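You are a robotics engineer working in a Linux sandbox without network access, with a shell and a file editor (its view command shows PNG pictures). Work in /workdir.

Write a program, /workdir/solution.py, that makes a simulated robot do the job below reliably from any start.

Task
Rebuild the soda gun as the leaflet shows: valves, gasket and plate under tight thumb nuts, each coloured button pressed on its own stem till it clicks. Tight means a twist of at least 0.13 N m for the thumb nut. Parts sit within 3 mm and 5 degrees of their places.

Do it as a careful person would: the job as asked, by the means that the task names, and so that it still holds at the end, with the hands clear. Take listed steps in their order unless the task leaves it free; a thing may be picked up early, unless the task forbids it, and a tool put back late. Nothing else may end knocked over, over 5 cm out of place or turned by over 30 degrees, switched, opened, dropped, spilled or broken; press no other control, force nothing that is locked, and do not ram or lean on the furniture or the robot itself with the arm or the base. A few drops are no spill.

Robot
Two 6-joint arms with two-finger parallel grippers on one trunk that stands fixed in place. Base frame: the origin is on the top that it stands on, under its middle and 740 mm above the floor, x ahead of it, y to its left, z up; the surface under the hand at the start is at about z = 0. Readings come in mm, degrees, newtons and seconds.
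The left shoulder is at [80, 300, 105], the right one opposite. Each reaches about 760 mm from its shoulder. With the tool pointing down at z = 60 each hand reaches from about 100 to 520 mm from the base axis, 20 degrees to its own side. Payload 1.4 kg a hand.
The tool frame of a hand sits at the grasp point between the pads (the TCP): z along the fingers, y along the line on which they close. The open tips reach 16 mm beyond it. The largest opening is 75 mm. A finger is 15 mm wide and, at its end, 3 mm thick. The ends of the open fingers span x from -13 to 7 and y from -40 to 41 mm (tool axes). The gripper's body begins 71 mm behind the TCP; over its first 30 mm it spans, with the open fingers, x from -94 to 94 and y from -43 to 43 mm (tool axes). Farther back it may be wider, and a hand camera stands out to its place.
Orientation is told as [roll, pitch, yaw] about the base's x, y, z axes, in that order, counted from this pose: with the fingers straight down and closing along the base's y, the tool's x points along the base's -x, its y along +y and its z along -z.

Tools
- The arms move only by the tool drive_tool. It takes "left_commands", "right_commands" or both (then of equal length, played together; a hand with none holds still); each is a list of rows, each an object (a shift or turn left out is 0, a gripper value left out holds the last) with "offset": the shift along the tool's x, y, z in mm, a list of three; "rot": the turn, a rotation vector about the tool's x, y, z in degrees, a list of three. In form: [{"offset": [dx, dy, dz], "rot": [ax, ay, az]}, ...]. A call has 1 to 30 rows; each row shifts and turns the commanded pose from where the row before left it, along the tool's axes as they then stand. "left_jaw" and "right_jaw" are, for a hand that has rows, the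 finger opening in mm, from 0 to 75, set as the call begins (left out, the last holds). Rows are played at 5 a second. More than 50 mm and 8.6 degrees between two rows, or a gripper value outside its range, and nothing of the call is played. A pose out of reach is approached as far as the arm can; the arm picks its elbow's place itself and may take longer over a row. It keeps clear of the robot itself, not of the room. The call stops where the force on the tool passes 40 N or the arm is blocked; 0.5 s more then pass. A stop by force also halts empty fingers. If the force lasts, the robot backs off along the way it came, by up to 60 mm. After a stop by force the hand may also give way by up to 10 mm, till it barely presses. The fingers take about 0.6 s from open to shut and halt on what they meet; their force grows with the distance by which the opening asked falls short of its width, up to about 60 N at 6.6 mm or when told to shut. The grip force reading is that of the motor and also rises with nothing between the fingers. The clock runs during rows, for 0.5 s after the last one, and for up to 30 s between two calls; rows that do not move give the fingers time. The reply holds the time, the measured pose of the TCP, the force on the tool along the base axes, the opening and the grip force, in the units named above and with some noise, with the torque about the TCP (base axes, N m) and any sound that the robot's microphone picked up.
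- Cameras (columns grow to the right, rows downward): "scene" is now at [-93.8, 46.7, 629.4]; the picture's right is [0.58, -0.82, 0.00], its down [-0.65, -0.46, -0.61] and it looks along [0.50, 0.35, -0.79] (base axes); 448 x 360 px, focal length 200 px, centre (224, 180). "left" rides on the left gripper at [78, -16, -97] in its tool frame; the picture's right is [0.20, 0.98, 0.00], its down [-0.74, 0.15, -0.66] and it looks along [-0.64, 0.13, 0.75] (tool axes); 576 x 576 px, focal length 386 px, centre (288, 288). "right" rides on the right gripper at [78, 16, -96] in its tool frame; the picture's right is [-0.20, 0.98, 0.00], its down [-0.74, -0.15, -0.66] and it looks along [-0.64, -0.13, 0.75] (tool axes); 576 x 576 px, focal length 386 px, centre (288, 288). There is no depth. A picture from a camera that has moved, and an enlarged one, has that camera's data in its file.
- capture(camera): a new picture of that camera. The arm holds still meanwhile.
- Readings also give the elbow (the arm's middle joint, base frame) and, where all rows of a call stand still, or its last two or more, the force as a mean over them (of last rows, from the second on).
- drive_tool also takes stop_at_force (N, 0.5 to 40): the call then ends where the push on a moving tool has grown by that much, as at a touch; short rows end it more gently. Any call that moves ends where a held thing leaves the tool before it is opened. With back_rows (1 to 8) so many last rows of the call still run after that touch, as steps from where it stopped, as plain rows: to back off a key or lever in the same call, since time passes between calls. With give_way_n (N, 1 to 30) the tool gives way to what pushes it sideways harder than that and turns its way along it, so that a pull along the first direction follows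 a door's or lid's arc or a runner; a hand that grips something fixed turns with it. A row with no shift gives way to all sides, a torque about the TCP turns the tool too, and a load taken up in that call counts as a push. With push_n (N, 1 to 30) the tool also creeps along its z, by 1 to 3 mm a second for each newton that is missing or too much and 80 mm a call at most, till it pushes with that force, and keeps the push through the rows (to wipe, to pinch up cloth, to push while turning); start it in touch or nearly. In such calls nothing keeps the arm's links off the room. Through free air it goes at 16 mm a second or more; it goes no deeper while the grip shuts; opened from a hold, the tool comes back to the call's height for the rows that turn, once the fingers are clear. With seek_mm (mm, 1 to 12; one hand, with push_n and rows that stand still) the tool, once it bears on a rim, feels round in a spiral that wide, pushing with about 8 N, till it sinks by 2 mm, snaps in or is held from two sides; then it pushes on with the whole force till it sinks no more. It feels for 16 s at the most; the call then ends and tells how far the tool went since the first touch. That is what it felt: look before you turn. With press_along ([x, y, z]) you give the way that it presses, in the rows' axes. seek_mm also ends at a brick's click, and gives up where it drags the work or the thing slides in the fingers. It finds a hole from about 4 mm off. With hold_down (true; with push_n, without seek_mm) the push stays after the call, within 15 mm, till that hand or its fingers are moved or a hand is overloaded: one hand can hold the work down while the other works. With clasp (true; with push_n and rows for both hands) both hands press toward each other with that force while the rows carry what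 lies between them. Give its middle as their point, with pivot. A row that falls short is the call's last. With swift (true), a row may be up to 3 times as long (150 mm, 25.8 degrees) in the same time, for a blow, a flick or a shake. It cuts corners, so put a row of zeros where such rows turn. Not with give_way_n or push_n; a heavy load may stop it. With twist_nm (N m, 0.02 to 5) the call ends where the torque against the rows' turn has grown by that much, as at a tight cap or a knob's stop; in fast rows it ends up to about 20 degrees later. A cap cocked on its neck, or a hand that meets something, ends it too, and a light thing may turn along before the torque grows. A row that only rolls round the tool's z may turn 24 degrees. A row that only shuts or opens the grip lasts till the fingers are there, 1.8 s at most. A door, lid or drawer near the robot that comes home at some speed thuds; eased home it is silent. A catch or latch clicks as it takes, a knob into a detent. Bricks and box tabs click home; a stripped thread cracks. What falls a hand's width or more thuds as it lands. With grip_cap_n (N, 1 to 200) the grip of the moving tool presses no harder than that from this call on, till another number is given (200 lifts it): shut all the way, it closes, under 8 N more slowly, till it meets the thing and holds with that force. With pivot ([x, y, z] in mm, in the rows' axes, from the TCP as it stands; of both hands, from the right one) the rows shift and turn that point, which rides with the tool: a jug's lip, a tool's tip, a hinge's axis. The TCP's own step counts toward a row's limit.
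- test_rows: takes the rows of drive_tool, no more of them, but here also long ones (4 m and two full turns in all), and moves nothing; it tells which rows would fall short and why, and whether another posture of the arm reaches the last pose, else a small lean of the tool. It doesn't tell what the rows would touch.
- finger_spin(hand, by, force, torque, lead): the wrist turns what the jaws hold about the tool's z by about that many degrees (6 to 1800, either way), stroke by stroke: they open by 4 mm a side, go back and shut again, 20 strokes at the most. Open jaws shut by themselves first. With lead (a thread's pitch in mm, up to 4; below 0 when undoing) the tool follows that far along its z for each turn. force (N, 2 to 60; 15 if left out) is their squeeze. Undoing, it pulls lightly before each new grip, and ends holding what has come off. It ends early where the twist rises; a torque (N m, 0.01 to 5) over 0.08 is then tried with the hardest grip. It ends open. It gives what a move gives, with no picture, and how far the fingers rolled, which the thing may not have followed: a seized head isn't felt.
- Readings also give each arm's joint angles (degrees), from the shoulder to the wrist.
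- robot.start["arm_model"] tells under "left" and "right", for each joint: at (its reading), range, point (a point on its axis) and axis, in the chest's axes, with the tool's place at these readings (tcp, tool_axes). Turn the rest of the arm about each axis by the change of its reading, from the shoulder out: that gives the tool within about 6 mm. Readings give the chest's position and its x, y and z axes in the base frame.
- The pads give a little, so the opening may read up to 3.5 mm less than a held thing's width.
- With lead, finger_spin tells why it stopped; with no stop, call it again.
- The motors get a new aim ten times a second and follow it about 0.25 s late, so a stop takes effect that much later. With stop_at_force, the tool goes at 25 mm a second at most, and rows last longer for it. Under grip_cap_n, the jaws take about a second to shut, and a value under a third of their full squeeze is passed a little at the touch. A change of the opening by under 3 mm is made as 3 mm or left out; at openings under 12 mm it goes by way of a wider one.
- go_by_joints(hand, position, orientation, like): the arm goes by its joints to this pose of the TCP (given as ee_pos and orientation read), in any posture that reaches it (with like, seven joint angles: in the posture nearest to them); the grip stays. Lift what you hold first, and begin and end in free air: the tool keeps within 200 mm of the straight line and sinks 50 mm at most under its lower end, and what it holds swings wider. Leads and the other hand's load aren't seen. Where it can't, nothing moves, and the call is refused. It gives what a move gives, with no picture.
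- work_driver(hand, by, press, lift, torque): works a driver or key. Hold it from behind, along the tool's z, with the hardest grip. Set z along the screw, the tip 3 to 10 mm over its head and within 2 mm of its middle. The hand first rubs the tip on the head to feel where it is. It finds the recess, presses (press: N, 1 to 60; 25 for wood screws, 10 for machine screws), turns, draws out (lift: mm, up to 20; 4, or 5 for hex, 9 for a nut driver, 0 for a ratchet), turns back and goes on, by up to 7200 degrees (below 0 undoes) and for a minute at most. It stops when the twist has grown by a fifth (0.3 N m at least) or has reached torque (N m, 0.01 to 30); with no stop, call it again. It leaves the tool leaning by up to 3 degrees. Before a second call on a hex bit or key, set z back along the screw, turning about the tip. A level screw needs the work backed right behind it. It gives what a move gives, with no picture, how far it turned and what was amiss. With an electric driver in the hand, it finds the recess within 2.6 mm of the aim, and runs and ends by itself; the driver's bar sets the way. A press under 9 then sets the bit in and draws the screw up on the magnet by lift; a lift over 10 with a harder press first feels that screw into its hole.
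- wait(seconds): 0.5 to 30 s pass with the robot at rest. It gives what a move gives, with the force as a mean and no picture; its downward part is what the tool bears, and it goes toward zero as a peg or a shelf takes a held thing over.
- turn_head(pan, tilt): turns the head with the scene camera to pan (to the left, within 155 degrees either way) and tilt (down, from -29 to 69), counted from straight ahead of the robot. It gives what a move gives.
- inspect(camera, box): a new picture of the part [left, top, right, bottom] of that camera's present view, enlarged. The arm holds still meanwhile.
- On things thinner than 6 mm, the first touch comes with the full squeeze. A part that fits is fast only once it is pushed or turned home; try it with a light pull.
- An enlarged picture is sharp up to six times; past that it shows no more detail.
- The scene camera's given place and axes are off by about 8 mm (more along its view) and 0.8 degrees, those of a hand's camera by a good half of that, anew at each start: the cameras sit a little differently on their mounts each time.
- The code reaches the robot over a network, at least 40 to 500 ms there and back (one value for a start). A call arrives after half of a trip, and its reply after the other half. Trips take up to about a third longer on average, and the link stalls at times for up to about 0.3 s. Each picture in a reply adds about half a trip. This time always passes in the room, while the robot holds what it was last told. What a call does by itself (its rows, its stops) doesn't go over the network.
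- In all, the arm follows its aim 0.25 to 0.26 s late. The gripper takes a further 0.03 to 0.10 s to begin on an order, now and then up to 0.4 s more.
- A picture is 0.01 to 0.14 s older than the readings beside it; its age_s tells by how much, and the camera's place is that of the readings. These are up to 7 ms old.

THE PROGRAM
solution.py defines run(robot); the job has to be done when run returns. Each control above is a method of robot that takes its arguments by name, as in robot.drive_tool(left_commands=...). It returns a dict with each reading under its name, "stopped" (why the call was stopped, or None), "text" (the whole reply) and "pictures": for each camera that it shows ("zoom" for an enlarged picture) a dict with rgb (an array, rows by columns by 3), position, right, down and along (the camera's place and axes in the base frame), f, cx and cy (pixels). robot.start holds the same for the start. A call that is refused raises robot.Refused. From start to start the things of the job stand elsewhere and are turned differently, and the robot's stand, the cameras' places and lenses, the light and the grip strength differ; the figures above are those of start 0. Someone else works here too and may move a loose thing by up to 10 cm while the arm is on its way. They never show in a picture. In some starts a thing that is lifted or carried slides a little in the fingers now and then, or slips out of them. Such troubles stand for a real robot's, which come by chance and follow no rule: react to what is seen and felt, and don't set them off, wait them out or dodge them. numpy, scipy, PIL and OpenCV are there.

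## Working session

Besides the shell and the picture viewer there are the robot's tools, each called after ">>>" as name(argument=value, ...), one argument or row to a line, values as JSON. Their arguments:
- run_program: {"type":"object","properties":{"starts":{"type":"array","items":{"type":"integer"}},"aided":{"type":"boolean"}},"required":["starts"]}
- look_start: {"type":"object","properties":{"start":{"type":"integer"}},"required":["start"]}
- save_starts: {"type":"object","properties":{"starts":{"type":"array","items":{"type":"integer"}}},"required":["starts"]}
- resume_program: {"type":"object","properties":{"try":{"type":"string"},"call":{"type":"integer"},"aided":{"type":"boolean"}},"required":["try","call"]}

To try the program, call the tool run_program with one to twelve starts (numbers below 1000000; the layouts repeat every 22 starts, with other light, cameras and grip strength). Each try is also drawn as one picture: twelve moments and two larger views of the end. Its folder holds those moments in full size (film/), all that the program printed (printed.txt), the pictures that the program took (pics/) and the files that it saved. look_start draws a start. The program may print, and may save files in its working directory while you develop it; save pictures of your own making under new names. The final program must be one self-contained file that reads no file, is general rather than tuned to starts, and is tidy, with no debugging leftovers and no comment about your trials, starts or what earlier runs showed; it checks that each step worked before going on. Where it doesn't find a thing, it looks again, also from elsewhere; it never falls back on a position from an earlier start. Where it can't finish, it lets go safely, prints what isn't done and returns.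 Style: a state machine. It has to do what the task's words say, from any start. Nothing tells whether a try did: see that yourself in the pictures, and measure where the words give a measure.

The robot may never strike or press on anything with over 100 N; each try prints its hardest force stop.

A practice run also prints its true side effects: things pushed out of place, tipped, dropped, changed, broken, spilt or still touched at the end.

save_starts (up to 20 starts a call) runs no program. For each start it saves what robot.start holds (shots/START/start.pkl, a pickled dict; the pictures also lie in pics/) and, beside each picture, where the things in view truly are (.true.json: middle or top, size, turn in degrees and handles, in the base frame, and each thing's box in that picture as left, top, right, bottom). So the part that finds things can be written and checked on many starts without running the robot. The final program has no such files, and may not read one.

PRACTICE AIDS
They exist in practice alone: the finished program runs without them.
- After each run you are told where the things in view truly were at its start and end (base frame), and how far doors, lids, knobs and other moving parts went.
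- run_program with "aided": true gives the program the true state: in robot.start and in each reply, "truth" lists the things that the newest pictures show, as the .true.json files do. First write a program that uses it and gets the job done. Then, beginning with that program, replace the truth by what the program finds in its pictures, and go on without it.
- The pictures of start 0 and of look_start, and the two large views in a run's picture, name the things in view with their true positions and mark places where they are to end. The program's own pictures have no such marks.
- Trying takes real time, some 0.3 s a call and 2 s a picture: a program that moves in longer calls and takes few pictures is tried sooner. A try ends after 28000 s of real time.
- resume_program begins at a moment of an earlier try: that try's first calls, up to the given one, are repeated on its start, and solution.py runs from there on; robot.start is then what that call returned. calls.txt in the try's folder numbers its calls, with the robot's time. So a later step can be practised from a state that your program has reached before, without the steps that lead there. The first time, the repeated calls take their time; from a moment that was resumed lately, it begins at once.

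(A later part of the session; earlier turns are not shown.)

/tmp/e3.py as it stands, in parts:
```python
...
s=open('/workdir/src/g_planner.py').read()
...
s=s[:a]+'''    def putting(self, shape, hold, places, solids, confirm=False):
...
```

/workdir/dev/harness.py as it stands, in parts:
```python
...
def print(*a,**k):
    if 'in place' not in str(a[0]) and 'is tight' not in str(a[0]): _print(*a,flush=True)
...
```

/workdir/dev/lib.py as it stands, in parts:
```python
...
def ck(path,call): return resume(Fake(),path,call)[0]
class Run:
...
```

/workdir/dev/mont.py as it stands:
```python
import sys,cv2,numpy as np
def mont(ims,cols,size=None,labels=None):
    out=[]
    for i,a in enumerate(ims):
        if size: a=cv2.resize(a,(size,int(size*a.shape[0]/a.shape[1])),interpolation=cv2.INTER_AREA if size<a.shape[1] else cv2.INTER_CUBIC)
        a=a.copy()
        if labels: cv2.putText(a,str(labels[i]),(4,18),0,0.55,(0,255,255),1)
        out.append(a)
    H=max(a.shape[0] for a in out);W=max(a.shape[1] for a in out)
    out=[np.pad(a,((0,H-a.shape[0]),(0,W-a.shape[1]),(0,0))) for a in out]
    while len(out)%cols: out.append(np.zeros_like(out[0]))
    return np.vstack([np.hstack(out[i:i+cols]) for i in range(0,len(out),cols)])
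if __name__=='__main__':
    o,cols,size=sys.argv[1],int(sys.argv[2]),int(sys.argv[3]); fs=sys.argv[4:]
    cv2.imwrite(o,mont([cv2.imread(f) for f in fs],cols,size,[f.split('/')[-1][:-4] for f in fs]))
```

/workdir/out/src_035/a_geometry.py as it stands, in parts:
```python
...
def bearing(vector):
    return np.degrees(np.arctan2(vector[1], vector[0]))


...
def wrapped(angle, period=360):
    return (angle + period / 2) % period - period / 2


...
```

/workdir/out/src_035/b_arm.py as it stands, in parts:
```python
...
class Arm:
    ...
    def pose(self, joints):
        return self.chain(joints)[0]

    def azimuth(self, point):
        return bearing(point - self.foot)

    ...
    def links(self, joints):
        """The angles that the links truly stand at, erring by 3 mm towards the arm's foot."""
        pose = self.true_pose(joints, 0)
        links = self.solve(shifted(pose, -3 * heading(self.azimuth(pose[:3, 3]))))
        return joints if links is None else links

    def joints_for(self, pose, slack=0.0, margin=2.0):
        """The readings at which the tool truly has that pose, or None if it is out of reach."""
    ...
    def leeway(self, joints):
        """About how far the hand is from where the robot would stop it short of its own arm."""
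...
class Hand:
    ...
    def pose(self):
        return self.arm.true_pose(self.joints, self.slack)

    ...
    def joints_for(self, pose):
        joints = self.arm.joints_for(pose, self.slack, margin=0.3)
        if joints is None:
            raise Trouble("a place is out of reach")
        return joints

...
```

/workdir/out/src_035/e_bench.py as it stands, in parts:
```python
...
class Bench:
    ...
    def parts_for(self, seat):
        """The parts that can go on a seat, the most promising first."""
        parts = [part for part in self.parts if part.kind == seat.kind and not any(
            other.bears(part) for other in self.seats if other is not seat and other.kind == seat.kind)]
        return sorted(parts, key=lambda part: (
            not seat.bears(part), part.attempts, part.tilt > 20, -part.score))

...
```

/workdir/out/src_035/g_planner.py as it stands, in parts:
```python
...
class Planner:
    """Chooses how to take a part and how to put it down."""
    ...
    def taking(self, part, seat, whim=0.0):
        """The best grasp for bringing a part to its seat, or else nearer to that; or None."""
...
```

>>> run_program(
  starts=[43,21,65,87],
  aided=true,
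)

```text
start 43: the program ran to its end; ended at 1346 s after 825 calls; force stops 0; side effects: none; picture: runs/036_start43/film.png
truly, at the start (base frame, mm): valve spool middle [509.0, 611.0, 19.0], turned 89.0 degrees; valve spool middle [234.0, 482.0, 19.0], turned -15.0 degrees; gun gasket middle [475.0, 340.0, 13.0], turned -90.0 degrees; button plate middle [467.0, 114.0, 14.0], turned -93.0 degrees; thumb nut middle [221.0, 135.0, 10.0], turned 115.0 degrees; bar torch middle [398.0, -389.0, 54.0], turned -30.0 degrees; snuffer lid middle [475.0, -245.0, 35.0], turned -90.0 degrees; serving slate middle [360.0, -225.0, 9.0], turned -90.0 degrees; brass chimney middle [255.0, -255.0, 14.0], turned -90.0 degrees; rim seal middle [255.0, -155.0, 6.0], turned -90.0 degrees; smoke top middle [475.0, -105.0, 18.0], turned -90.0 degrees; smoker leaflet middle [629.0, -225.0, 133.0], turned -90.0 degrees; valve holder middle [370.0, 495.0, 9.0], turned -90.0 degrees; ice block middle [380.0, -45.0, 22.0], turned -78.0 degrees; ice dish middle [380.0, -45.0, 5.0], turned -90.0 degrees; rocks glass middle [270.0, -45.0, 42.0], turned -90.0 degrees
truly, at the end (base frame, mm): gun gasket middle [359.0, 280.0, 67.0], turned 90.0 degrees; button plate middle [359.0, 280.0, 70.0], turned -90.0 degrees; thumb nut middle [360.0, 356.0, 82.0], turned 120.0 degrees; thumb nut middle [360.0, 204.0, 82.0], turned 107.0 degrees; brown button middle [375.0, 322.0, 83.0], turned -144.0 degrees; green button middle [375.0, 294.0, 83.0], turned -2.0 degrees; red button middle [345.0, 322.0, 83.0], turned 116.0 degrees; blue button middle [345.0, 294.0, 83.0], turned 60.0 degrees; bar torch middle [398.0, -389.0, 54.0], turned -30.0 degrees; snuffer lid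 middle [475.0, -245.0, 35.0], turned -90.0 degrees; serving slate middle [360.0, -225.0, 9.0], turned -90.0 degrees; brass chimney middle [255.0, -255.0, 14.0], turned -90.0 degrees; smoke top middle [475.0, -105.0, 18.0], turned -90.0 degrees; rim seal middle [255.0, -155.0, 6.0], turned -90.0 degrees; smoker leaflet middle [629.0, -225.0, 133.0], turned -90.0 degrees; valve holder middle [370.0, 495.0, 9.0], turned -90.0 degrees
Setback: the robot refuses all ways from here.
Setback: the robot refuses all ways from here.
The soda gun is rebuilt.
calls 825 real 2078 cpu 77

start 21: the program ran to its end; ended at 1608 s after 825 calls; force stops 0; side effects: none; picture: runs/036_start21/film.png
truly, at the start (base frame, mm): valve spool middle [509.0, 611.0, 19.0], turned 89.0 degrees; valve spool middle [234.0, 482.0, 19.0], turned -15.0 degrees; gun gasket middle [475.0, 340.0, 13.0], turned -90.0 degrees; button plate middle [467.0, 114.0, 14.0], turned -93.0 degrees; bar torch middle [398.0, -389.0, 54.0], turned -30.0 degrees; snuffer lid middle [475.0, -245.0, 35.0], turned -90.0 degrees; serving slate middle [360.0, -225.0, 9.0], turned -90.0 degrees; brass chimney middle [255.0, -255.0, 14.0], turned -90.0 degrees; rim seal middle [255.0, -155.0, 6.0], turned -90.0 degrees; smoke top middle [475.0, -105.0, 18.0], turned -90.0 degrees; smoker leaflet middle [629.0, -225.0, 133.0], turned -90.0 degrees; valve holder middle [370.0, 495.0, 9.0], turned -90.0 degrees; ice block middle [380.0, -45.0, 22.0], turned -78.0 degrees; ice dish middle [380.0, -45.0, 5.0], turned -90.0 degrees; rocks glass middle [270.0, -45.0, 42.0], turned -90.0 degrees
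truly, at the end (base frame, mm): valve spool middle [375.0, 322.0, 65.0], turned 168.0 degrees; gun gasket middle [359.0, 281.0, 67.0], turned 90.0 degrees; button plate middle [360.0, 279.0, 70.0], turned -90.0 degrees; thumb nut middle [360.0, 356.0, 82.0], turned 121.0 degrees; brown button middle [375.0, 322.0, 83.0], turned -144.0 degrees; green button middle [375.0, 294.0, 83.0], turned -3.0 degrees; red button middle [345.0, 322.0, 83.0], turned 115.0 degrees; blue button middle [345.0, 294.0, 83.0], turned 87.0 degrees; bar torch middle [398.0, -389.0, 54.0], turned -30.0 degrees; snuffer lid middle [475.0, -245.0, 35.0], turned -90.0 degrees; serving slate middle [360.0, -225.0, 9.0], turned -90.0 degrees; brass chimney middle [255.0, -255.0, 14.0], turned -90.0 degrees; rim seal middle [255.0, -155.0, 6.0], turned -90.0 degrees; smoke top middle [475.0, -105.0, 18.0], turned -90.0 degrees; smoker leaflet middle [629.0, -225.0, 133.0], turned -90.0 degrees; valve holder middle [370.0, 495.0, 9.0], turned -90.0 degrees
Setback: the robot refuses all ways from here.
Setback: the robot refuses all ways from here.
Setback: the blue button has not gone in.
The soda gun is rebuilt.
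calls 825 real 2359 cpu 76

start 65: the program ran to its end; ended at 1450 s after 851 calls; force stops 0; side effects: none; picture: runs/036_start65/film.png
truly, at the start (base frame, mm): valve spool middle [509.0, 611.0, 19.0], turned 89.0 degrees; valve spool middle [234.0, 482.0, 19.0], turned -15.0 degrees; gun gasket middle [475.0, 340.0, 13.0], turned -90.0 degrees; button plate middle [467.0, 114.0, 14.0], turned -93.0 degrees; thumb nut middle [237.0, 222.0, 10.0], turned 93.0 degrees; bar torch middle [398.0, -389.0, 54.0], turned -30.0 degrees; snuffer lid middle [475.0, -245.0, 35.0], turned -90.0 degrees; serving slate middle [360.0, -225.0, 9.0], turned -90.0 degrees; brass chimney middle [255.0, -255.0, 14.0], turned -90.0 degrees; rim seal middle [255.0, -155.0, 6.0], turned -90.0 degrees; smoke top middle [475.0, -105.0, 18.0], turned -90.0 degrees; smoker leaflet middle [629.0, -225.0, 133.0], turned -90.0 degrees; valve holder middle [370.0, 495.0, 9.0], turned -90.0 degrees; ice block middle [380.0, -45.0, 22.0], turned -78.0 degrees; ice dish middle [380.0, -45.0, 5.0], turned -90.0 degrees; rocks glass middle [270.0, -45.0, 42.0], turned -90.0 degrees
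truly, at the end (base frame, mm): valve spool middle [375.0, 322.0, 65.0], turned 167.0 degrees; gun gasket middle [359.0, 281.0, 67.0], turned 90.0 degrees; button plate middle [359.0, 280.0, 70.0], turned -90.0 degrees; thumb nut middle [360.0, 356.0, 82.0], turned 122.0 degrees; thumb nut middle [360.0, 204.0, 82.0], turned 65.0 degrees; brown button middle [375.0, 322.0, 83.0], turned -147.0 degrees; green button middle [375.0, 294.0, 83.0], turned -3.0 degrees; red button middle [345.0, 322.0, 83.0], turned 115.0 degrees; blue button middle [345.0, 294.0, 83.0], turned 59.0 degrees; bar torch middle [398.0, -389.0, 54.0], turned -30.0 degrees; snuffer lid middle [475.0, -245.0, 35.0], turned -90.0 degrees; serving slate middle [360.0, -225.0, 9.0], turned -90.0 degrees; brass chimney middle [255.0, -255.0, 14.0], turned -90.0 degrees; rim seal middle [255.0, -155.0, 6.0], turned -90.0 degrees; smoke top middle [475.0, -105.0, 18.0], turned -90.0 degrees; smoker leaflet middle [629.0, -225.0, 133.0], turned -90.0 degrees
Setback: the robot refuses all ways from here.
Setback: the robot refuses all ways from here.
The soda gun is rebuilt.
calls 851 real 2266 cpu 77

start 87: the program ran to its end; ended at 1352 s after 789 calls; force stops 0; side effects: none; picture: runs/036_start87/film.png
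truly, at the start (base frame, mm): valve spool middle [509.0, 611.0, 19.0], turned 89.0 degrees; valve spool middle [234.0, 482.0, 19.0], turned -15.0 degrees; gun gasket middle [475.0, 340.0, 13.0], turned -90.0 degrees; button plate middle [467.0, 114.0, 14.0], turned -93.0 degrees; thumb nut middle [237.0, 222.0, 10.0], turned 93.0 degrees; thumb nut middle [221.0, 135.0, 10.0], turned 115.0 degrees; bar torch middle [398.0, -389.0, 54.0], turned -30.0 degrees; snuffer lid middle [475.0, -245.0, 35.0], turned -90.0 degrees; serving slate middle [360.0, -225.0, 9.0], turned -90.0 degrees; brass chimney middle [255.0, -255.0, 14.0], turned -90.0 degrees; rim seal middle [255.0, -155.0, 6.0], turned -90.0 degrees; smoke top middle [475.0, -105.0, 18.0], turned -90.0 degrees; smoker leaflet middle [629.0, -225.0, 133.0], turned -90.0 degrees; valve holder middle [370.0, 495.0, 9.0], turned -90.0 degrees; ice block middle [380.0, -45.0, 22.0], turned -78.0 degrees; ice dish middle [380.0, -45.0, 5.0], turned -90.0 degrees
truly, at the end (base frame, mm): gun gasket middle [360.0, 280.0, 67.0], turned 90.0 degrees; button plate middle [359.0, 280.0, 70.0], turned -90.0 degrees; thumb nut middle [360.0, 356.0, 82.0], turned 116.0 degrees; thumb nut middle [360.0, 204.0, 82.0], turned 107.0 degrees; brown button middle [375.0, 322.0, 83.0], turned -145.0 degrees; green button middle [375.0, 294.0, 83.0], turned -3.0 degrees; red button middle [345.0, 322.0, 83.0], turned 116.0 degrees; blue button middle [345.0, 294.0, 83.0], turned 60.0 degrees; bar torch middle [398.0, -389.0, 54.0], turned -30.0 degrees; snuffer lid middle [475.0, -245.0, 35.0], turned -90.0 degrees; serving slate middle [360.0, -225.0, 9.0], turned -90.0 degrees; brass chimney middle [255.0, -255.0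, 14.0], turned -90.0 degrees; rim seal middle [255.0, -155.0, 6.0], turned -90.0 degrees; smoke top middle [475.0, -105.0, 18.0], turned -90.0 degrees; smoker leaflet middle [629.0, -225.0, 133.0], turned -90.0 degrees; valve holder middle [370.0, 495.0, 9.0], turned -90.0 degrees
Setback: the robot refuses all ways from here.
Setback: the robot refuses all ways from here.
The soda gun is rebuilt.
calls 789 real 2064 cpu 79
```

```bash
cd /workdir; for s in 43 21 65 87; do echo == $s; tail -9 runs/036_start$s/trace.txt | cut -c1-700; done; cat dev/l.py; cat dev/lib.py
```

```text
== 43
  CHOOSE:658 APPROACH:658 [grasp y0 p0 r0 a0 o27] AIM:660 [confirm@662 1.01 [410. 127.   7.] [ 0.6 -0.1  0. ] t0 col -3/40] TAKE:662 CARRY:671 GAUGE:673 [gauge@674 0.76 [-0.2 -0.2 -0. ] lean -0.0->0.3] INSERT:674 [rim@675 0.91 [ 0.6 -0.3  0. ]] PRESS:682 [!683 heard: snap] [down [ 0.8 -0.4 -1.7] od 14 F[1.6, 0.1, 7.9]] CHECK:686 [seated@687 0.88 [ 0.3 -0.3  0.6] t0.1]
  CHOOSE:687 APPROACH:687 [grasp y-15 p0 r0 a0 o27] AIM:690 [confirm@692 1.06 [176. 437.   7.] [ 0.7  0.5 -0. ] t0 col -3/25] TAKE:692 CARRY:699 GAUGE:701 [gauge@702 0.75 [-0.4 -0.2  0.2] lean -0.1->-0.1] INSERT:702 [rim@703 1.00 [ 0.7 -0.3  0. ]] [!711 heard: snap] PRESS:711 [down [ 0.3 -0.5 -0.4] od 11 F[2.8, -0.4, 8.4]] CHECK:714 [seated@715 0.94 [ 0.2  0.  -0.1] t0.2]
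  CHOOSE:715 APPROACH:715 ** the robot refuses all ways from here
  RECOVER:735
  CHOOSE:735 APPROACH:735 ** the robot refuses all ways from here
  RECOVER:755
  CHOOSE:755 APPROACH:755 [grasp y-59 p8 r10 a0 o27] AIM:776 [confirm@778 0.99 [133. 362.   7.] [-0.2 -1.3  0. ] t0 col -2/31] TAKE:778 CARRY:784 GAUGE:786 [gauge@787 0.66 [-0.3 -0.4 -0.2] lean -8.0->-7.5] INSERT:787 [rim@788 1.01 [-0.2 -0.2 -0. ]] [!797 heard: snap] PRESS:797 [down [ 0.6 -0.5 -1.1] od 9 F[1.9, -0.7, 6.8]] CHECK:800 [seated@801 0.92 [-0.4  0.2  0.1] t0.3]
  CHOOSE:801 APPROACH:801 [grasp y0 p0 r0 a0 o27] AIM:803 [confirm@805 1.07 [191.  93.   7.] [ 0.6 -0.4 -0. ] t0 col -3/26] TAKE:805 CARRY:809 GAUGE:811 [gauge@812 0.78 [-0.5 -0.3 -0.1] lean 0.3->0.2] INSERT:812 [rim@813 1.05 [ 0.2 -0.2  0. ]] PRESS:819 [!820 heard: snap] [down [ 0.4 -0.3 -0.8] od 16 F[3.4, 0.9, 10.4]] CHECK:823 [seated@824 0.94 [ 0.2 -0.2  0.3] t0.2]
  CHOOSE:824 FINISH:824
== 21
  CHOOSE:681 APPROACH:681 [grasp y-15 p0 r0 a0 o27] AIM:684 [confirm@686 1.04 [176. 438.   7.] [0.6 0.5 0. ] t0 col -3/25] TAKE:686 CARRY:690 GAUGE:692 [gauge@693 0.82 [-0.3 -0.4  0.1] lean 0.1->0.1] INSERT:693 [rim@694 1.00 [0.8 0.3 0.1]] PRESS:700 [!701 heard: snap] [down [ 0.5  0.4 -1.1] od 15 F[1.5, -0.2, 8.1]] CHECK:704 [seated@705 0.93 [ 0.3 -0.  -0.2] t0.1]
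  CHOOSE:705 APPROACH:705 ** the robot refuses all ways from here
  RECOVER:725
  CHOOSE:725 APPROACH:725 ** the robot refuses all ways from here
  RECOVER:745
  CHOOSE:745 APPROACH:745 [grasp y-59 p8 r10 a0 o27] AIM:766 [confirm@768 0.95 [134. 362.   7.] [ 0.3 -0.9  0.1] t0 col -3/30] TAKE:768 CARRY:775 GAUGE:777 [gauge@778 0.60 [-0.8 -0.5 -0.1] lean -8.0->-9.4] INSERT:778 [rim@779 1.05 [-0.3  0.4 -0. ]] ** the blue button has not gone in
  RECOVER:784 [down [-2.8  0.4  4.7] od 12 F[2.3, -0.2, 6.9]] CARRY:786 GAUGE:788 [gauge@789 0.67 [0.1 0.  0.1] lean -9.4->-8.6] INSERT:789 [rim@790 0.67 [-0.1 -0.  -0. ]] [!797 heard: snap] PRESS:797 [down [ 1.2 -0.2 -1.6] od 10 F[2.6, 0.6, 5.9]] CHECK:800 [seated@801 0.91 [-0.4  0.   0.2] t0.3]
  CHOOSE:801 APPROACH:801 [grasp y0 p0 r0 a0 o27] AIM:803 [confirm@805 1.08 [191.  92.   7.] [ 0.1  0.  -0.1] t0 col -3/29] TAKE:805 CARRY:809 GAUGE:811 [gauge@812 0.78 [-0.2 -0.3  0.2] lean 0.3->0.4] INSERT:812 [rim@813 1.08 [ 0.3 -0.4  0. ]] [!820 heard: snap] PRESS:820 [down [ 0.6  0.1 -0.7] od 11 F[3.2, 0.8, 8.2]] CHECK:823 [seated@824 0.97 [ 0.1  0.1 -0.1] t0.2]
  CHOOSE:824 FINISH:824
== 65
  CHOOSE:650 APPROACH:650 [grasp y0 p0 r0 a0 o27] AIM:652 [confirm@654 1.01 [409. 126.   7.] [ 0.2 -0.  -0.1] t0 col -3/38] TAKE:654 CARRY:662 GAUGE:664 [gauge@665 0.83 [-0.3 -0.3  0.1] lean 0.0->0.3] INSERT:665 [rim@666 1.00 [0.4 0.4 0. ]] PRESS:674 [!675 heard: snap] [down [ 0.8 -0.  -1.3] od 14 F[1.2, -1.0, 10.6]] CHECK:678 [seated@679 0.90 [ 0.4  0.1 -0.2] t0.1]
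  CHOOSE:679 APPROACH:679 [grasp y-15 p0 r0 a0 o27] AIM:682 [confirm@684 1.08 [176. 438.   7.] [0.9 0.9 0.1] t0 col -3/23] TAKE:684 CARRY:690 GAUGE:692 [gauge@693 0.79 [-0.  -0.2  0.1] lean -0.2->-0.3] INSERT:693 [rim@694 1.03 [ 0.3 -0.4  0. ]] PRESS:700 [!701 heard: snap] [down [ 0.8 -0.2 -1.2] od 15 F[1.3, -0.3, 8.7]] CHECK:704 [seated@705 0.95 [ 0.1 -0.3 -0.4] t0.1]
  CHOOSE:705 APPROACH:705 ** the robot refuses all ways from here
  RECOVER:735
  CHOOSE:735 APPROACH:735 ** the robot refuses all ways from here
  RECOVER:765
  CHOOSE:765 APPROACH:765 [grasp y-60 p8 r0 a0 sl o27] AIM:797 [confirm@799 1.03 [134. 362.   7.] [ 0.4 -1.1  0.1] t0 col -3/30] TAKE:799 CARRY:806 GAUGE:808 [gauge@809 0.76 [ 0.3 -0.2  0.1] lean -8.1->-7.9] INSERT:809 [rim@810 1.06 [-0.3 -0.6 -0. ]] PRESS:816 [!817 heard: snap] [down [ 1.3  0.1 -1.8] od 14 F[2.2, -0.5, 8.4]] CHECK:820 [seated@821 0.93 [-0.5 -0.1 -0. ] t0.3]
  CHOOSE:821 APPROACH:821 [grasp y0 p0 r0 a0 o27] AIM:823 [confirm@825 1.08 [191.  92.   7.] [ 0.1 -0.2 -0.1] t0 col -3/27] TAKE:825 CARRY:833 GAUGE:835 [gauge@836 0.74 [-0.4 -0.3 -0. ] lean -0.2->-0.2] INSERT:836 [rim@837 1.08 [0.3 0.  0. ]] PRESS:845 [!846 heard: snap] [down [ 0.8  0.4 -0.7] od 15 F[2.9, 0.2, 8.8]] CHECK:849 [seated@850 0.95 [ 0.2  0.2 -0.4] t0.2]
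  CHOOSE:850 FINISH:850
== 87
  CHOOSE:631 APPROACH:631 [grasp y0 p0 r0 a0 o27] AIM:633 [confirm@635 1.02 [410. 126.   7.] [0.4 0.2 0. ] t0 col -3/38] TAKE:635 CARRY:640 GAUGE:642 [gauge@643 0.70 [-0.2 -0.3  0.1] lean -0.2->0.1] INSERT:643 [rim@644 0.86 [ 0.7 -0.4  0. ]] PRESS:652 [!653 heard: snap] [down [ 0.7 -0.2 -1.2] od 15 F[0.9, 0.3, 10.0]] CHECK:656 [seated@657 0.91 [ 0.3 -0.1 -0.1] t0.1]
  CHOOSE:657 APPROACH:657 [grasp y-15 p0 r0 a0 o27] AIM:660 [confirm@662 1.06 [175. 438.   7.] [0.2 0.8 0.1] t0 col -3/23] TAKE:662 CARRY:668 GAUGE:670 [gauge@671 0.73 [-0.3 -0.3  0.2] lean 0.0->0.2] INSERT:671 [rim@672 1.03 [ 0.9 -0.5  0.1]] PRESS:680 [!681 heard: snap] [down [ 0.5 -0.4 -1.1] od 15 F[2.1, 0.3, 9.1]] CHECK:684 [seated@685 0.96 [ 0.2  0.3 -0.1] t0.1]
  CHOOSE:685 APPROACH:685 ** the robot refuses all ways from here
  RECOVER:705
  CHOOSE:705 APPROACH:705 ** the robot refuses all ways from here
  RECOVER:725
  CHOOSE:725 APPROACH:725 [grasp y-59 p8 r10 a0 o27] AIM:746 [confirm@748 1.00 [134. 362.   7.] [ 0.2 -0.7  0.1] t0 col -2/31] TAKE:748 CARRY:752 GAUGE:754 [gauge@755 0.72 [ 0.5  0.  -0.1] lean -8.2->-7.7] INSERT:755 [rim@756 0.29 [0. 0. 0.]] PRESS:760 [!761 heard: snap] [down [ 1.1 -0.  -2.3] od 14 F[2.1, -0.5, 10.1]] CHECK:764 [seated@765 0.93 [-0.4  0.2  0.1] t0.3]
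  CHOOSE:765 APPROACH:765 [grasp y0 p0 r0 a0 o27] AIM:767 [confirm@769 1.09 [191.  92.   7.] [ 0.3 -0.1 -0. ] t0 col -3/29] TAKE:769 CARRY:773 GAUGE:775 [gauge@776 0.75 [-0.3 -0.4  0. ] lean -0.2->-0.1] INSERT:776 [rim@777 0.95 [0.5 0.1 0. ]] PRESS:783 [!784 heard: snap] [down [ 0.5  0.  -1. ] od 16 F[1.6, -0.3, 11.9]] CHECK:787 [seated@788 0.97 [ 0.2  0.5 -0.2] t0.2]
  CHOOSE:788 FINISH:788
import pickle,sys
import numpy as np
D=pickle.load(open('/workdir/runs/'+sys.argv[1]+'/data.pkl','rb'));K=set(eval(sys.argv[2]))
for n,name,k,r in D['log']:
    if n in K:
        x=[l for l in r['text'].split('\n') if not l.startswith(('left_','right_','time','chest','head','left joints allow','stops so far'))]
        print(n,name,k,r.get('time'),r.get('left_ee_pos'),'J',r.get('left_joint angles'),'F',r.get('left_ft_force'),r.get('left_wrist_torque'),r.get('left_opening'),' | '.join(x)[:int(sys.argv[3]) if len(sys.argv)>3 else 300])
import glob,pickle,sys,os,warnings,time,json
os.chdir('/workdir')
for _f in sorted(glob.glob('/workdir/src/[a-y]_*.py'))+['/workdir/dev/harness.py']: exec(compile(open(_f).read(),_f,'exec'))
np.set_printoptions(precision=2,suppress=True,linewidth=200)
from mont import mont
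class Fake:
    start=None
    class Refused(Exception): pass
    def test_rows(s,**k): return {'text':'every row is in reach'}
def ck(path,call): return resume(Fake(),path,call)[0]
class Run:
    def __init__(s,name):
        s.name=name; s.D=pickle.load(open('/workdir/runs/'+name+'/data.pkl','rb'))
        s.files=[f for f in sorted(glob.glob('/workdir/runs/'+name+'/pics/*.png'),key=lambda f:int(f.split('/')[-1].split('_')[0])) if not f.split('/')[-1].startswith('000_')]
        s.calls=[v['call'] for v in s.D['views']]
        s.arm=Arm(s.D['start']); s.arm.set_errors(s.D['values'])
        s.cks=sorted(int(f[2:-4]) for f in os.listdir('runs/'+name) if f.startswith('ck'))
        if s.cks and name>='028': s.arm.base=ck(name,s.cks[0]).hand.arm.base
    def view(s,call):
        i=s.calls.index(call); v=View.__new__(View); v.__dict__.update(s.D['views'][i]); v.items=list(v.items)
        v.rgb=cv2.imread(s.files[i])[...,::-1].copy(); v.place(s.arm); return v
SH={x.name:x for x in (SPOOL,BUTTON,NUT,BORE,HOLE,STEM,STUD,GASKET,PLATE)}; SH['bores']=Pattern(BORE)
def draw(v,items,size=576):
    k=size/v.rgb.shape[1]; im=cv2.resize(v.rgb[...,::-1],None,fx=k,fy=k,interpolation=cv2.INTER_CUBIC)
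    for (name,p,s),c in zip(items,[(0,255,0),(0,0,255),(255,0,255),(255,255,0)]*9):
        pts,_=SH[name].edges(p,v.eye,0.8)
        for q in (v.pixels(pts)+0.5)*k-0.5: cv2.circle(im,np.clip(q,-1e4,1e4).round().astype(int).tolist(),0 if size<450 else 1,c,-1)
    return im
def rebuilt(name):
    """job with the bench refurnished from the survey pictures, and those views"""
    R=Run(name); c=min(int(f[2:-4]) for f in os.listdir('runs/'+name) if f.startswith('ck')); job=ck(name,c); b=job.bench
    old=job.hand.arm.base[:3,3].copy(); job.hand.arm.set_errors(R.D['values']); d=job.hand.arm.base[:3,3]-old
    for p in (b.gun,b.holder,*b.covers.values()):
        if p.pose is not None: p.pose=shifted(p.pose,d)
    views=[R.view(v['call']) for v in R.D['views'] if v['call']<=c and v['focal']<450][:30]
    b.parts=[]; b.furnish(views); job.hand.robot=Fake()
    T={}
    for v in R.D['views']:
        if v['call']<=c:
            for t in v['truth']:
                if any(k in t['name'] for k in ('spool','nut',' button')): T[tuple(np.round(t['centre']).tolist())]=t
    return job,views,T,R
```

```bash
cd /workdir; python3 dev/l.py 036_start43 "list(range(716,720))+list(range(772,786))" 420 | cut -c1-620
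```

```text
716 test_rows {'left_commands': 20} None None J None F None None None left hand would fall short: row 20 (row 20: the arm would meet the robot's body; short by 7.0 mm and 0.0 degrees; no clear posture reaches the last pose from here; it does with the tool turned by [-10.0, 11.0, -2.0] degrees about the base axes)
717 test_rows {'left_commands': 20} None None J None F None None None left hand would fall short: row 20 (row 20: the arm would meet the robot's body; short by 11.0 mm and 0.0 degrees; no clear posture reaches the last pose from here; it does with the tool turned by [-12.0, 8.0, -2.0] degrees about the base axes)
718 test_rows {'left_commands': 21} None None J None F None None None left hand would fall short: row 21 (row 21: the arm would meet the robot's body; short by 7.0 mm and 0.0 degrees; no clear posture reaches the last pose from here; it does with the tool turned by [-10.0, 11.0, -2.0] degrees about the base axes)
719 test_rows {'left_commands': 22} None None J None F None None None left hand would fall short: row 22 (row 22: the arm would meet the robot's body; short by 10.0 mm and 0.0 degrees; no clear posture reaches the last pose from here; it does with the tool turned by [-12.0, 8.0, -2.0] degrees about the base axes)
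772 test_rows {'left_commands': 20} None None J None F None None None left hand would fall short: row 20 (row 20: the arm would meet the robot's body; short by 11.0 mm and 0.0 degrees; no clear posture reaches the last pose from here; it does with the tool turned by [-12.0, 8.0, -2.0] degrees about the base axes)
773 test_rows {'left_commands': 23} None None J None F None None None left hand would fall short: row 23 (row 23: the arm would meet the robot's body; short by 13.0 mm and 0.0 degrees; no clear posture reaches the last pose from here; it does with the tool turned by [-12.0, 8.0, -3.0] degrees about the base axes)
774 test_rows {'left_commands': 17} None None J None F None None None every row is in reach
775 test_rows {'left_commands': 17} None None J None F None None None every row is in reach
776 drive_tool {'left_commands': 16, 'left_jaw': 27} 1280.6 [132.4, 367.5, 66.2] J [-27.8, -20.7, 0.0, 137.1, 74.9, 88.0, -46.1] F [0.6, 0.5, -0.1] [0.02, 0.03, -0.06] 26.9 
777 capture {'camera': 'left'} None None J None F None None None taken
778 inspect {'camera': 'left', 'box': [246, 148, 368, 270]} None None J None F None None None 4.72 times; it has an f, cx and cy of its own
779 drive_tool {'left_commands': 5} 1282.8 [133.5, 367.0, 30.8] J [-27.6, -17.6, 0.0, 143.6, 65.4, 87.8, -46.5] F [-0.1, 0.0, 1.3] [0.03, 0.05, 0.01] 26.9 
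780 drive_tool {'left_commands': 4} 1284.3 [135.1, 367.0, 20.5] J [-27.2, -16.1, 0.0, 145.1, 62.3, 87.8, -46.1] F [-0.1, 0.9, 0.8] [0.03, 0.05, -0.02] 26.9 
781 drive_tool {'left_commands': 2} 1285.4 [133.3, 366.5, 19.0] J [-27.3, -16.1, 0.0, 145.6, 62.2, 87.8, -46.2] F [0.9, 1.3, 0.1] [-0.02, 0.0, 0.0] 26.9 
782 drive_tool {'left_commands': 2} 1286.4 [134.3, 366.4, 20.0] J [-27.1, -16.8, 0.0, 145.5, 62.2, 87.8, -46.0] F [-2.0, -1.1, -0.1] [-0.01, 0.0, 0.06] 26.9 
783 drive_tool {'left_commands': 7, 'left_jaw': 0, 'grip_cap_n': 50} 1288.6 [133.7, 365.3, 20.8] J [-27.0, -16.8, 0.0, 145.5, 62.5, 87.7, -45.9] F [-0.1, 0.4, 0.6] [-0.03, 0.0, -0.02] 13.9 
784 drive_tool {'left_commands': 7} 1290.7 [135.4, 365.8, 63.0] J [-26.8, -20.4, 0.0, 137.5, 73.9, 87.6, -45.8] F [-0.4, -0.7, -1.2] [0.03, -0.01, 0.01] 13.9 
785 test_rows {'left_commands': 16} None None J None F None None None every row is in reach
```

```bash
cd /workdir; cat > dev/u1.py <<'E'
from lib import *
for name,call in (('036_start43',715),('036_start65',705)):
    R=Run(name); job=ck(name,call); b=job.bench; pl=job.planner; arm=b.arm
    replies=[r['text'] for n,nm,k,r in R.D['log'] if n>call and nm=='test_rows']
    class F(Fake):
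        def test_rows(s,**k): return {'text':replies.pop(0)}
    job.hand.robot=F()
    seat=next(s for s in b.seats if not s.done); part=b.parts_for(seat)[0]
    print(seat.kind,part.middle,arm.error['offset'])
    orig=Planner.refusal
    def ref(self,above,pose):
        j=arm.joints_for(pose); n=len(replies); t=replies[0]
        try: r=orig(self,above,pose)
        finally:
            import re
            print('yaw %4.0f z'%wrapped(bearing(pose[:3,1])-90-arm.azimuth(part.middle)),pose[:3,2],'J',j.round(),'lee %.0f %.0f'%(arm.leeway(j),arm.leeway(arm.links(j))),n-len(replies),re.sub(r'\s+',' ',t)[:110])
        return r
    Planner.refusal=ref
    for k in range(3):
        try: g=pl.taking(part,seat,1.5*k); break
        except Trouble as e: print(e)
    Planner.refusal=orig
    break
E
cd dev; OMP_NUM_THREADS=1 python3 u1.py
```

```text
blue button [133.53 362.81   7.  ] [-0.    0.27 -0.92  2.32  1.78  0.16]
yaw   45 z [-0.01 -0.14 -0.99] J [-62. -20. 147.  59.  86.  23.] lee 2 4 1 left hand would fall short: row 20 (row 20: the arm would meet the robot's body; short by 7.0 mm and 0.0 degre
yaw   60 z [ 0.03 -0.14 -0.99] J [-68. -23. 148.  59.  85.  32.] lee 10 2 1 left hand would fall short: row 20 (row 20: the arm would meet the robot's body; short by 11.0 mm and 0.0 degr
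yaw   45 z [-0.01 -0.14 -0.99] J [-62. -20. 147.  59.  86.  23.] lee 2 4 1 left hand would fall short: row 21 (row 21: the arm would meet the robot's body; short by 7.0 mm and 0.0 degre
yaw   60 z [ 0.03 -0.14 -0.99] J [-68. -23. 148.  59.  85.  32.] lee 10 2 1 left hand would fall short: row 22 (row 22: the arm would meet the robot's body; short by 10.0 mm and 0.0 degr
yaw   45 z [ 0.  0. -1.] J [-58. -30. 150.  58.  89.  28.] lee -3 -1 1 left hand would fall short: row 19 (row 19: the arm would meet the robot's body; short by 6.0 mm and 0.0 degre
yaw   60 z [ 0.05 -0.27 -0.96] J [-72. -14. 145.  60.  81.  27.] lee 18 10 1 left hand would fall short: row 21 (row 21: the arm would meet the robot's body; short by 14.0 mm and 0.0 degr
yaw   45 z [ 0.  0. -1.] J [-58. -29. 149.  58.  89.  27.] lee -3 -2 1 left hand would fall short: row 19 (row 19: the arm would meet the robot's body; short by 6.0 mm and 0.0 degre
yaw   45 z [-0.01 -0.14 -0.99] J [-62. -20. 147.  59.  86.  23.] lee 2 4 1 left hand would fall short: row 20 (row 20: the arm would meet the robot's body; short by 7.0 mm and 0.0 degre
yaw   60 z [ 0.03 -0.14 -0.99] J [-68. -23. 148.  59.  85.  32.] lee 10 2 1 left hand would fall short: row 20 (row 20: the arm would meet the robot's body; short by 11.0 mm and 0.0 degr
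yaw   60 z [ 0.05 -0.27 -0.96] J [-72. -14. 145.  60.  81.  27.] lee 18 10 1 left hand would fall short: row 23 (row 23: the arm would meet the robot's body; short by 13.0 mm and 0.0 degr
yaw   45 z [-0.02 -0.27 -0.96] J [-65. -11. 143.  60.  83.  20.] lee 7 9 1 left hand would fall short: row 20 (row 20: the arm would meet the robot's body; short by 7.0 mm and 0.0 degre
yaw   45 z [-0.01 -0.14 -0.99] J [-62. -20. 147.  59.  86.  23.] lee 2 4 1 left hand would fall short: row 21 (row 21: the arm would meet the robot's body; short by 7.0 mm and 0.0 degre
yaw   60 z [ 0.03 -0.14 -0.99] J [-68. -22. 148.  59.  85.  32.] lee 12 4 1 left hand would fall short: row 21 (row 21: the arm would meet the robot's body; short by 11.0 mm and 0.0 degr
yaw   45 z [-0.01 -0.14 -0.99] J [-62. -19. 146.  59.  86.  23.] lee 2 4 1 left hand would fall short: row 20 (row 20: the arm would meet the robot's body; short by 6.0 mm and 0.0 degre
yaw   60 z [ 0.03 -0.14 -0.99] J [-68. -23. 148.  59.  85.  32.] lee 10 2 1 left hand would fall short: row 22 (row 22: the arm would meet the robot's body; short by 10.0 mm and 0.0 degr
yaw   60 z [ 0.05 -0.27 -0.96] J [-72. -14. 145.  60.  81.  27.] lee 18 10 1 left hand would fall short: row 21 (row 21: the arm would meet the robot's body; short by 14.0 mm and 0.0 degr
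yaw   45 z [-0.02 -0.27 -0.96] J [-65. -11. 143.  60.  83.  20.] lee 7 9 1 left hand would fall short: row 22 (row 22: the arm would meet the robot's body; short by 7.0 mm and 0.0 degre
yaw   45 z [ 0.  0. -1.] J [-58. -30. 150.  58.  89.  28.] lee -3 -1 1 left hand would fall short: row 19 (row 19: the arm would meet the robot's body; short by 6.0 mm and 0.0 degre
yaw   60 z [ 0.03 -0.14 -0.99] J [-68. -22. 148.  59.  85.  32.] lee 12 4 1 left hand would fall short: row 22 (row 22: the arm would meet the robot's body; short by 10.0 mm and 0.0 degr
yaw   45 z [-0.01 -0.14 -0.99] J [-62. -19. 146.  59.  86.  23.] lee 2 4 1 left hand would fall short: row 21 (row 21: the arm would meet the robot's body; short by 6.0 mm and 0.0 degre
the robot refuses all ways from here
yaw   45 z [-0.01 -0.14 -0.99] J [-62. -20. 147.  59.  86.  23.] lee 2 4 1 left hand would fall short: row 20 (row 20: the arm would meet the robot's body; short by 7.0 mm and 0.0 degre
yaw   45 z [-0.01 -0.14 -0.99] J [-62. -20. 147.  59.  86.  23.] lee 2 4 1 left hand would fall short: row 21 (row 21: the arm would meet the robot's body; short by 7.0 mm and 0.0 degre
yaw   60 z [ 0.03 -0.14 -0.99] J [-68. -23. 148.  59.  85.  32.] lee 10 2 1 left hand would fall short: row 20 (row 20: the arm would meet the robot's body; short by 11.0 mm and 0.0 degr
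yaw   45 z [ 0.  0. -1.] J [-58. -30. 150.  58.  89.  28.] lee -3 -1 1 left hand would fall short: row 19 (row 19: the arm would meet the robot's body; short by 6.0 mm and 0.0 degre
yaw   60 z [ 0.03 -0.14 -0.99] J [-68. -23. 148.  59.  85.  32.] lee 10 2 1 left hand would fall short: row 22 (row 22: the arm would meet the robot's body; short by 10.0 mm and 0.0 degr
yaw   60 z [ 0.05 -0.27 -0.96] J [-72. -14. 145.  60.  81.  27.] lee 18 10 1 left hand would fall short: row 21 (row 21: the arm would meet the robot's body; short by 14.0 mm and 0.0 degr
yaw   45 z [ 0.  0. -1.] J [-58. -29. 149.  58.  89.  27.] lee -3 -2 1 left hand would fall short: row 19 (row 19: the arm would meet the robot's body; short by 6.0 mm and 0.0 degre
yaw   45 z [-0.01 -0.14 -0.99] J [-62. -20. 147.  59.  86.  23.] lee 2 4 1 left hand would fall short: row 20 (row 20: the arm would meet the robot's body; short by 7.0 mm and 0.0 degre
yaw   60 z [ 0.03 -0.14 -0.99] J [-68. -23. 148.  59.  85.  32.] lee 10 2 1 left hand would fall short: row 20 (row 20: the arm would meet the robot's body; short by 11.0 mm and 0.0 degr
yaw   45 z [-0.02 -0.27 -0.96] J [-65. -11. 143.  60.  83.  20.] lee 7 9 1 left hand would fall short: row 20 (row 20: the arm would meet the robot's body; short by 7.0 mm and 0.0 degre
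yaw   60 z [ 0.05 -0.27 -0.96] J [-72. -14. 145.  60.  81.  27.] lee 18 10 1 left hand would fall short: row 23 (row 23: the arm would meet the robot's body; short by 13.0 mm and 0.0 degr
yaw   45 z [-0.01 -0.14 -0.99] J [-62. -20. 147.  59.  86.  23.] lee 2 4 1 left hand would fall short: row 21 (row 21: the arm would meet the robot's body; short by 7.0 mm and 0.0 degre
yaw   45 z [-0.01 -0.14 -0.99] J [-62. -19. 146.  59.  86.  23.] lee 2 4 1 left hand would fall short: row 20 (row 20: the arm would meet the robot's body; short by 6.0 mm and 0.0 degre
yaw   60 z [ 0.03 -0.14 -0.99] J [-68. -22. 148.  59.  85.  32.] lee 12 4 1 left hand would fall short: row 21 (row 21: the arm would meet the robot's body; short by 11.0 mm and 0.0 degr
yaw   60 z [ 0.03 -0.14 -0.99] J [-68. -23. 148.  59.  85.  32.] lee 10 2 1 left hand would fall short: row 22 (row 22: the arm would meet the robot's body; short by 10.0 mm and 0.0 degr
yaw   45 z [-0.02 -0.27 -0.96] J [-65. -11. 143.  60.  83.  20.] lee 7 9 1 left hand would fall short: row 22 (row 22: the arm would meet the robot's body; short by 7.0 mm and 0.0 degre
yaw   60 z [ 0.05 -0.27 -0.96] J [-72. -14. 145.  60.  81.  27.] lee 18 10 1 left hand would fall short: row 21 (row 21: the arm would meet the robot's body; short by 14.0 mm and 0.0 degr
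yaw   45 z [ 0.  0. -1.] J [-58. -30. 150.  58.  89.  28.] lee -3 -1 1 left hand would fall short: row 19 (row 19: the arm would meet the robot's body; short by 6.0 mm and 0.0 degre
yaw   45 z [-0.01 -0.14 -0.99] J [-62. -19. 146.  59.  86.  23.] lee 2 4 1 left hand would fall short: row 21 (row 21: the arm would meet the robot's body; short by 6.0 mm and 0.0 degre
yaw   60 z [ 0.03 -0.14 -0.99] J [-68. -22. 148.  59.  85.  32.] lee 12 4 1 left hand would fall short: row 22 (row 22: the arm would meet the robot's body; short by 10.0 mm and 0.0 degr
the robot refuses all ways from here
yaw   45 z [-0.01 -0.14 -0.99] J [-62. -20. 147.  59.  86.  23.] lee 2 4 1 left hand would fall short: row 20 (row 20: the arm would meet the robot's body; short by 7.0 mm and 0.0 degre
yaw   45 z [-0.01 -0.14 -0.99] J [-62. -20. 147.  59.  86.  23.] lee 2 4 1 left hand would fall short: row 21 (row 21: the arm would meet the robot's body; short by 7.0 mm and 0.0 degre
yaw   45 z [ 0.  0. -1.] J [-58. -30. 150.  58.  89.  28.] lee -3 -1 1 left hand would fall short: row 19 (row 19: the arm would meet the robot's body; short by 6.0 mm and 0.0 degre
yaw   60 z [ 0.03 -0.14 -0.99] J [-68. -23. 148.  59.  85.  32.] lee 10 2 1 left hand would fall short: row 20 (row 20: the arm would meet the robot's body; short by 11.0 mm and 0.0 degr
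yaw   45 z [ 0.  0. -1.] J [-58. -29. 149.  58.  89.  27.] lee -3 -2 1 left hand would fall short: row 19 (row 19: the arm would meet the robot's body; short by 6.0 mm and 0.0 degre
yaw   45 z [-0.01 -0.14 -0.99] J [-62. -20. 147.  59.  86.  23.] lee 2 4 1 left hand would fall short: row 20 (row 20: the arm would meet the robot's body; short by 7.0 mm and 0.0 degre
yaw   45 z [-0.02 -0.27 -0.96] J [-65. -11. 143.  60.  83.  20.] lee 7 9 1 left hand would fall short: row 20 (row 20: the arm would meet the robot's body; short by 7.0 mm and 0.0 degre
yaw   60 z [ 0.03 -0.14 -0.99] J [-68. -23. 148.  59.  85.  32.] lee 10 2 1 left hand would fall short: row 22 (row 22: the arm would meet the robot's body; short by 10.0 mm and 0.0 degr
yaw   45 z [-0.01 -0.14 -0.99] J [-62. -20. 147.  59.  86.  23.] lee 2 4 1 left hand would fall short: row 21 (row 21: the arm would meet the robot's body; short by 7.0 mm and 0.0 degre
yaw   45 z [-0.01 -0.14 -0.99] J [-62. -19. 146.  59.  86.  23.] lee 2 4 1 left hand would fall short: row 20 (row 20: the arm would meet the robot's body; short by 6.0 mm and 0.0 degre
yaw   60 z [ 0.05 -0.27 -0.96] J [-72. -14. 145.  60.  81.  27.] lee 18 10 1 left hand would fall short: row 21 (row 21: the arm would meet the robot's body; short by 14.0 mm and 0.0 degr
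yaw   45 z [-0.02 -0.27 -0.96] J [-65. -11. 143.  60.  83.  20.] lee 7 9 1 left hand would fall short: row 22 (row 22: the arm would meet the robot's body; short by 7.0 mm and 0.0 degre
yaw   45 z [ 0.  0. -1.] J [-58. -30. 150.  58.  89.  28.] lee -3 -1 1 left hand would fall short: row 19 (row 19: the arm would meet the robot's body; short by 6.0 mm and 0.0 degre
yaw   45 z [-0.01 -0.14 -0.99] J [-62. -19. 146.  59.  86.  23.] lee 2 4 1 left hand would fall short: row 21 (row 21: the arm would meet the robot's body; short by 6.0 mm and 0.0 degre
yaw   75 z [-0.16 -0.07 -0.98] J [-58. -23. 147.  63.  94.  58.] lee 13 8 2 every row is in reach
yaw   60 z [ 0.03 -0.14 -0.99] J [-68. -23. 148.  59.  85.  32.] lee 10 2 1 left hand would fall short: row 20 (row 20: the arm would meet the robot's body; short by 11.0 mm and 0.0 degr
yaw   60 z [ 0.05 -0.27 -0.96] J [-72. -14. 145.  60.  81.  27.] lee 18 10 1 left hand would fall short: row 23 (row 23: the arm would meet the robot's body; short by 13.0 mm and 0.0 degr
yaw  -59 z [-0.19 -0.12 -0.98] J [-28. -16. 145.  62.  88. -47.] lee 14 10 2 every row is in reach
```

```bash
cd /workdir; cat > solution.py <<'E'
def run(robot):
    print(robot.start["text"])
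    robot.turn_head(pan=60, tilt=65)
    r = robot.capture(camera="scene")
    r = robot.inspect(camera="scene", box=[140, 100, 300, 230])
    r = robot.capture(camera="left")
E
```

```text
(no output)
```

>>> resume_program(
  try="035_start43",
  call=783,
  aided=true,
)

```text
start 43: the program ran to its end; ended at 1297 s after 4 calls; force stops 1, the hardest at 40 N; side effects: gun water is still touched; picture: runs/037_start43/film.png
truly, at the start (base frame, mm): valve spool middle [509.0, 611.0, 19.0], turned 89.0 degrees; valve spool middle [234.0, 482.0, 19.0], turned -15.0 degrees; gun gasket middle [475.0, 340.0, 13.0], turned -90.0 degrees; button plate middle [467.0, 114.0, 14.0], turned -93.0 degrees; thumb nut middle [221.0, 135.0, 10.0], turned 115.0 degrees; bar torch middle [398.0, -389.0, 54.0], turned -30.0 degrees; snuffer lid middle [475.0, -245.0, 35.0], turned -90.0 degrees; serving slate middle [360.0, -225.0, 9.0], turned -90.0 degrees; brass chimney middle [255.0, -255.0, 14.0], turned -90.0 degrees; rim seal middle [255.0, -155.0, 6.0], turned -90.0 degrees; smoke top middle [475.0, -105.0, 18.0], turned -90.0 degrees; smoker leaflet middle [629.0, -225.0, 133.0], turned -90.0 degrees; valve holder middle [370.0, 495.0, 9.0], turned -90.0 degrees; ice block middle [380.0, -45.0, 22.0], turned -78.0 degrees; ice dish middle [380.0, -45.0, 5.0], turned -90.0 degrees; rocks glass middle [270.0, -45.0, 42.0], turned -90.0 degrees
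truly, at the end (base frame, mm): valve spool middle [345.0, 322.0, 65.0], turned -169.0 degrees; gun gasket middle [359.0, 280.0, 67.0], turned 90.0 degrees; button plate middle [359.0, 280.0, 70.0], turned -90.0 degrees; thumb nut middle [360.0, 356.0, 82.0], turned 119.0 degrees; thumb nut middle [360.0, 204.0, 82.0], turned 108.0 degrees; red button middle [189.0, 95.0, 7.0], turned 52.0 degrees; blue button middle [135.0, 363.0, 7.0], turned 42.0 degrees; bar torch middle [398.0, -389.0, 54.0], turned -30.0 degrees; snuffer lid middle [475.0, -245.0, 35.0], turned -90.0 degrees; serving slate middle [360.0, -225.0, 9.0], turned -90.0 degrees; brass chimney middle [255.0, -255.0, 14.0], turned -90.0 degrees; rim seal middle [255.0, -155.0, 6.0], turned -90.0 degrees; smoke top middle [475.0, -105.0, 18.0], turned -90.0 degrees; smoker leaflet middle [629.0, -225.0, 133.0], turned -90.0 degrees; valve holder middle [370.0, 495.0, 9.0], turned -90.0 degrees; ice block middle [380.0, -45.0, 22.0], turned -78.0 degrees
time: 1295.3
left_ee_pos: [134.7, 366.4, 21.8]
left_orientation: [-10.0, 6.3, -19.2]
left_ft_force: [0.3, 0.7, 1.3]
left_mean force: [1.05, 1.03, 1.51]
left_wrist_torque: [0.0, -0.05, 0.0]
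left_opening: 14.3
left_gripper_force: 45.2
left_joint angles: [-27.3, -16.3, 0.0, 144.9, 62.9, 87.6, -46.2]
left_elbow: [12.0, 274.8, 358.1]
right_ee_pos: [397.7, -297.1, 118.3]
right_orientation: [0.2, 2.0, 0.1]
right_ft_force: [-0.4, 1.1, 0.3]
right_mean force: [0.07, 0.15, 0.22]
right_wrist_torque: [0.01, -0.01, 0.01]
right_opening: 75.0
right_gripper_force: 0.0
right_joint angles: [0.4, 26.5, 0.0, 73.6, 81.8, 89.8, 0.3]
right_elbow: [198.0, -299.1, 341.1]
left joints allow a turn about the tool's z of: [50.0, -10.0]
chest position: [0.0, -0.0, 105.0]
chest axes: [[1.0, 0.0, 0.0], [0.0, 1.0, 0.0], [0.0, 0.0, 1.0]]
head pan, tilt: [34.3, 61.6]
stops so far: 1, the hardest at 40 N
```

>>> resume_program(
  try="035_start43",
  call=782,
  aided=true,
)

```text
start 43: the program ran to its end; ended at 1296 s after 4 calls; force stops 1, the hardest at 40 N; side effects: gun water is still touched; picture: runs/038_start43/film.png
truly, at the start (base frame, mm): valve spool middle [509.0, 611.0, 19.0], turned 89.0 degrees; valve spool middle [234.0, 482.0, 19.0], turned -15.0 degrees; gun gasket middle [475.0, 340.0, 13.0], turned -90.0 degrees; button plate middle [467.0, 114.0, 14.0], turned -93.0 degrees; thumb nut middle [221.0, 135.0, 10.0], turned 115.0 degrees; bar torch middle [398.0, -389.0, 54.0], turned -30.0 degrees; snuffer lid middle [475.0, -245.0, 35.0], turned -90.0 degrees; serving slate middle [360.0, -225.0, 9.0], turned -90.0 degrees; brass chimney middle [255.0, -255.0, 14.0], turned -90.0 degrees; rim seal middle [255.0, -155.0, 6.0], turned -90.0 degrees; smoke top middle [475.0, -105.0, 18.0], turned -90.0 degrees; smoker leaflet middle [629.0, -225.0, 133.0], turned -90.0 degrees; valve holder middle [370.0, 495.0, 9.0], turned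 -90.0 degrees; ice block middle [380.0, -45.0, 22.0], turned -78.0 degrees; ice dish middle [380.0, -45.0, 5.0], turned -90.0 degrees; rocks glass middle [270.0, -45.0, 42.0], turned -90.0 degrees
truly, at the end (base frame, mm): valve spool middle [345.0, 322.0, 65.0], turned -169.0 degrees; gun gasket middle [359.0, 280.0, 67.0], turned 90.0 degrees; button plate middle [359.0, 280.0, 70.0], turned -90.0 degrees; thumb nut middle [360.0, 356.0, 82.0], turned 119.0 degrees; thumb nut middle [360.0, 204.0, 82.0], turned 108.0 degrees; red button middle [189.0, 95.0, 7.0], turned 52.0 degrees; blue button middle [135.0, 362.0, 7.0], turned 42.0 degrees; bar torch middle [398.0, -389.0, 54.0], turned -30.0 degrees; snuffer lid middle [475.0, -245.0, 35.0], turned -90.0 degrees; serving slate middle [360.0, -225.0, 9.0], turned -90.0 degrees; brass chimney middle [255.0, -255.0, 14.0], turned -90.0 degrees; rim seal middle [255.0, -155.0, 6.0], turned -90.0 degrees; smoke top middle [475.0, -105.0, 18.0], turned -90.0 degrees; smoker leaflet middle [629.0, -225.0, 133.0], turned -90.0 degrees; valve holder middle [370.0, 495.0, 9.0], turned -90.0 degrees; ice block middle [380.0, -45.0, 22.0], turned -78.0 degrees
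time: 1294.1
left_ee_pos: [134.8, 366.8, 22.5]
left_orientation: [-10.1, 6.2, -19.0]
left_ft_force: [-0.3, -0.8, 1.3]
left_mean force: [2.41, -0.13, 5.6]
left_wrist_torque: [0.03, 0.01, 0.01]
left_opening: 19.0
left_gripper_force: 8.1
left_joint angles: [-27.5, -16.3, 0.0, 144.8, 63.1, 87.5, -46.2]
left_elbow: [12.0, 274.8, 358.1]
right_ee_pos: [397.7, -297.0, 118.3]
right_orientation: [0.2, 2.0, 0.1]
right_ft_force: [-0.4, 1.1, 0.3]
right_mean force: [0.18, 0.39, 0.57]
right_wrist_torque: [0.01, -0.01, 0.01]
right_opening: 75.0
right_gripper_force: 0.0
right_joint angles: [0.4, 26.5, 0.0, 73.6, 81.8, 89.8, 0.3]
right_elbow: [198.0, -299.1, 341.1]
left joints allow a turn about the tool's z of: [50.0, -10.0]
chest position: [0.0, -0.0, 105.0]
chest axes: [[1.0, 0.0, 0.0], [0.0, 1.0, 0.0], [0.0, 0.0, 1.0]]
head pan, tilt: [34.3, 61.6]
stops so far: 1, the hardest at 40 N
stopped in row 1 (left hand): the force on the tool passed its limit at 40 N (the readings are from after the stop); the commanded pose is now the measured one
```

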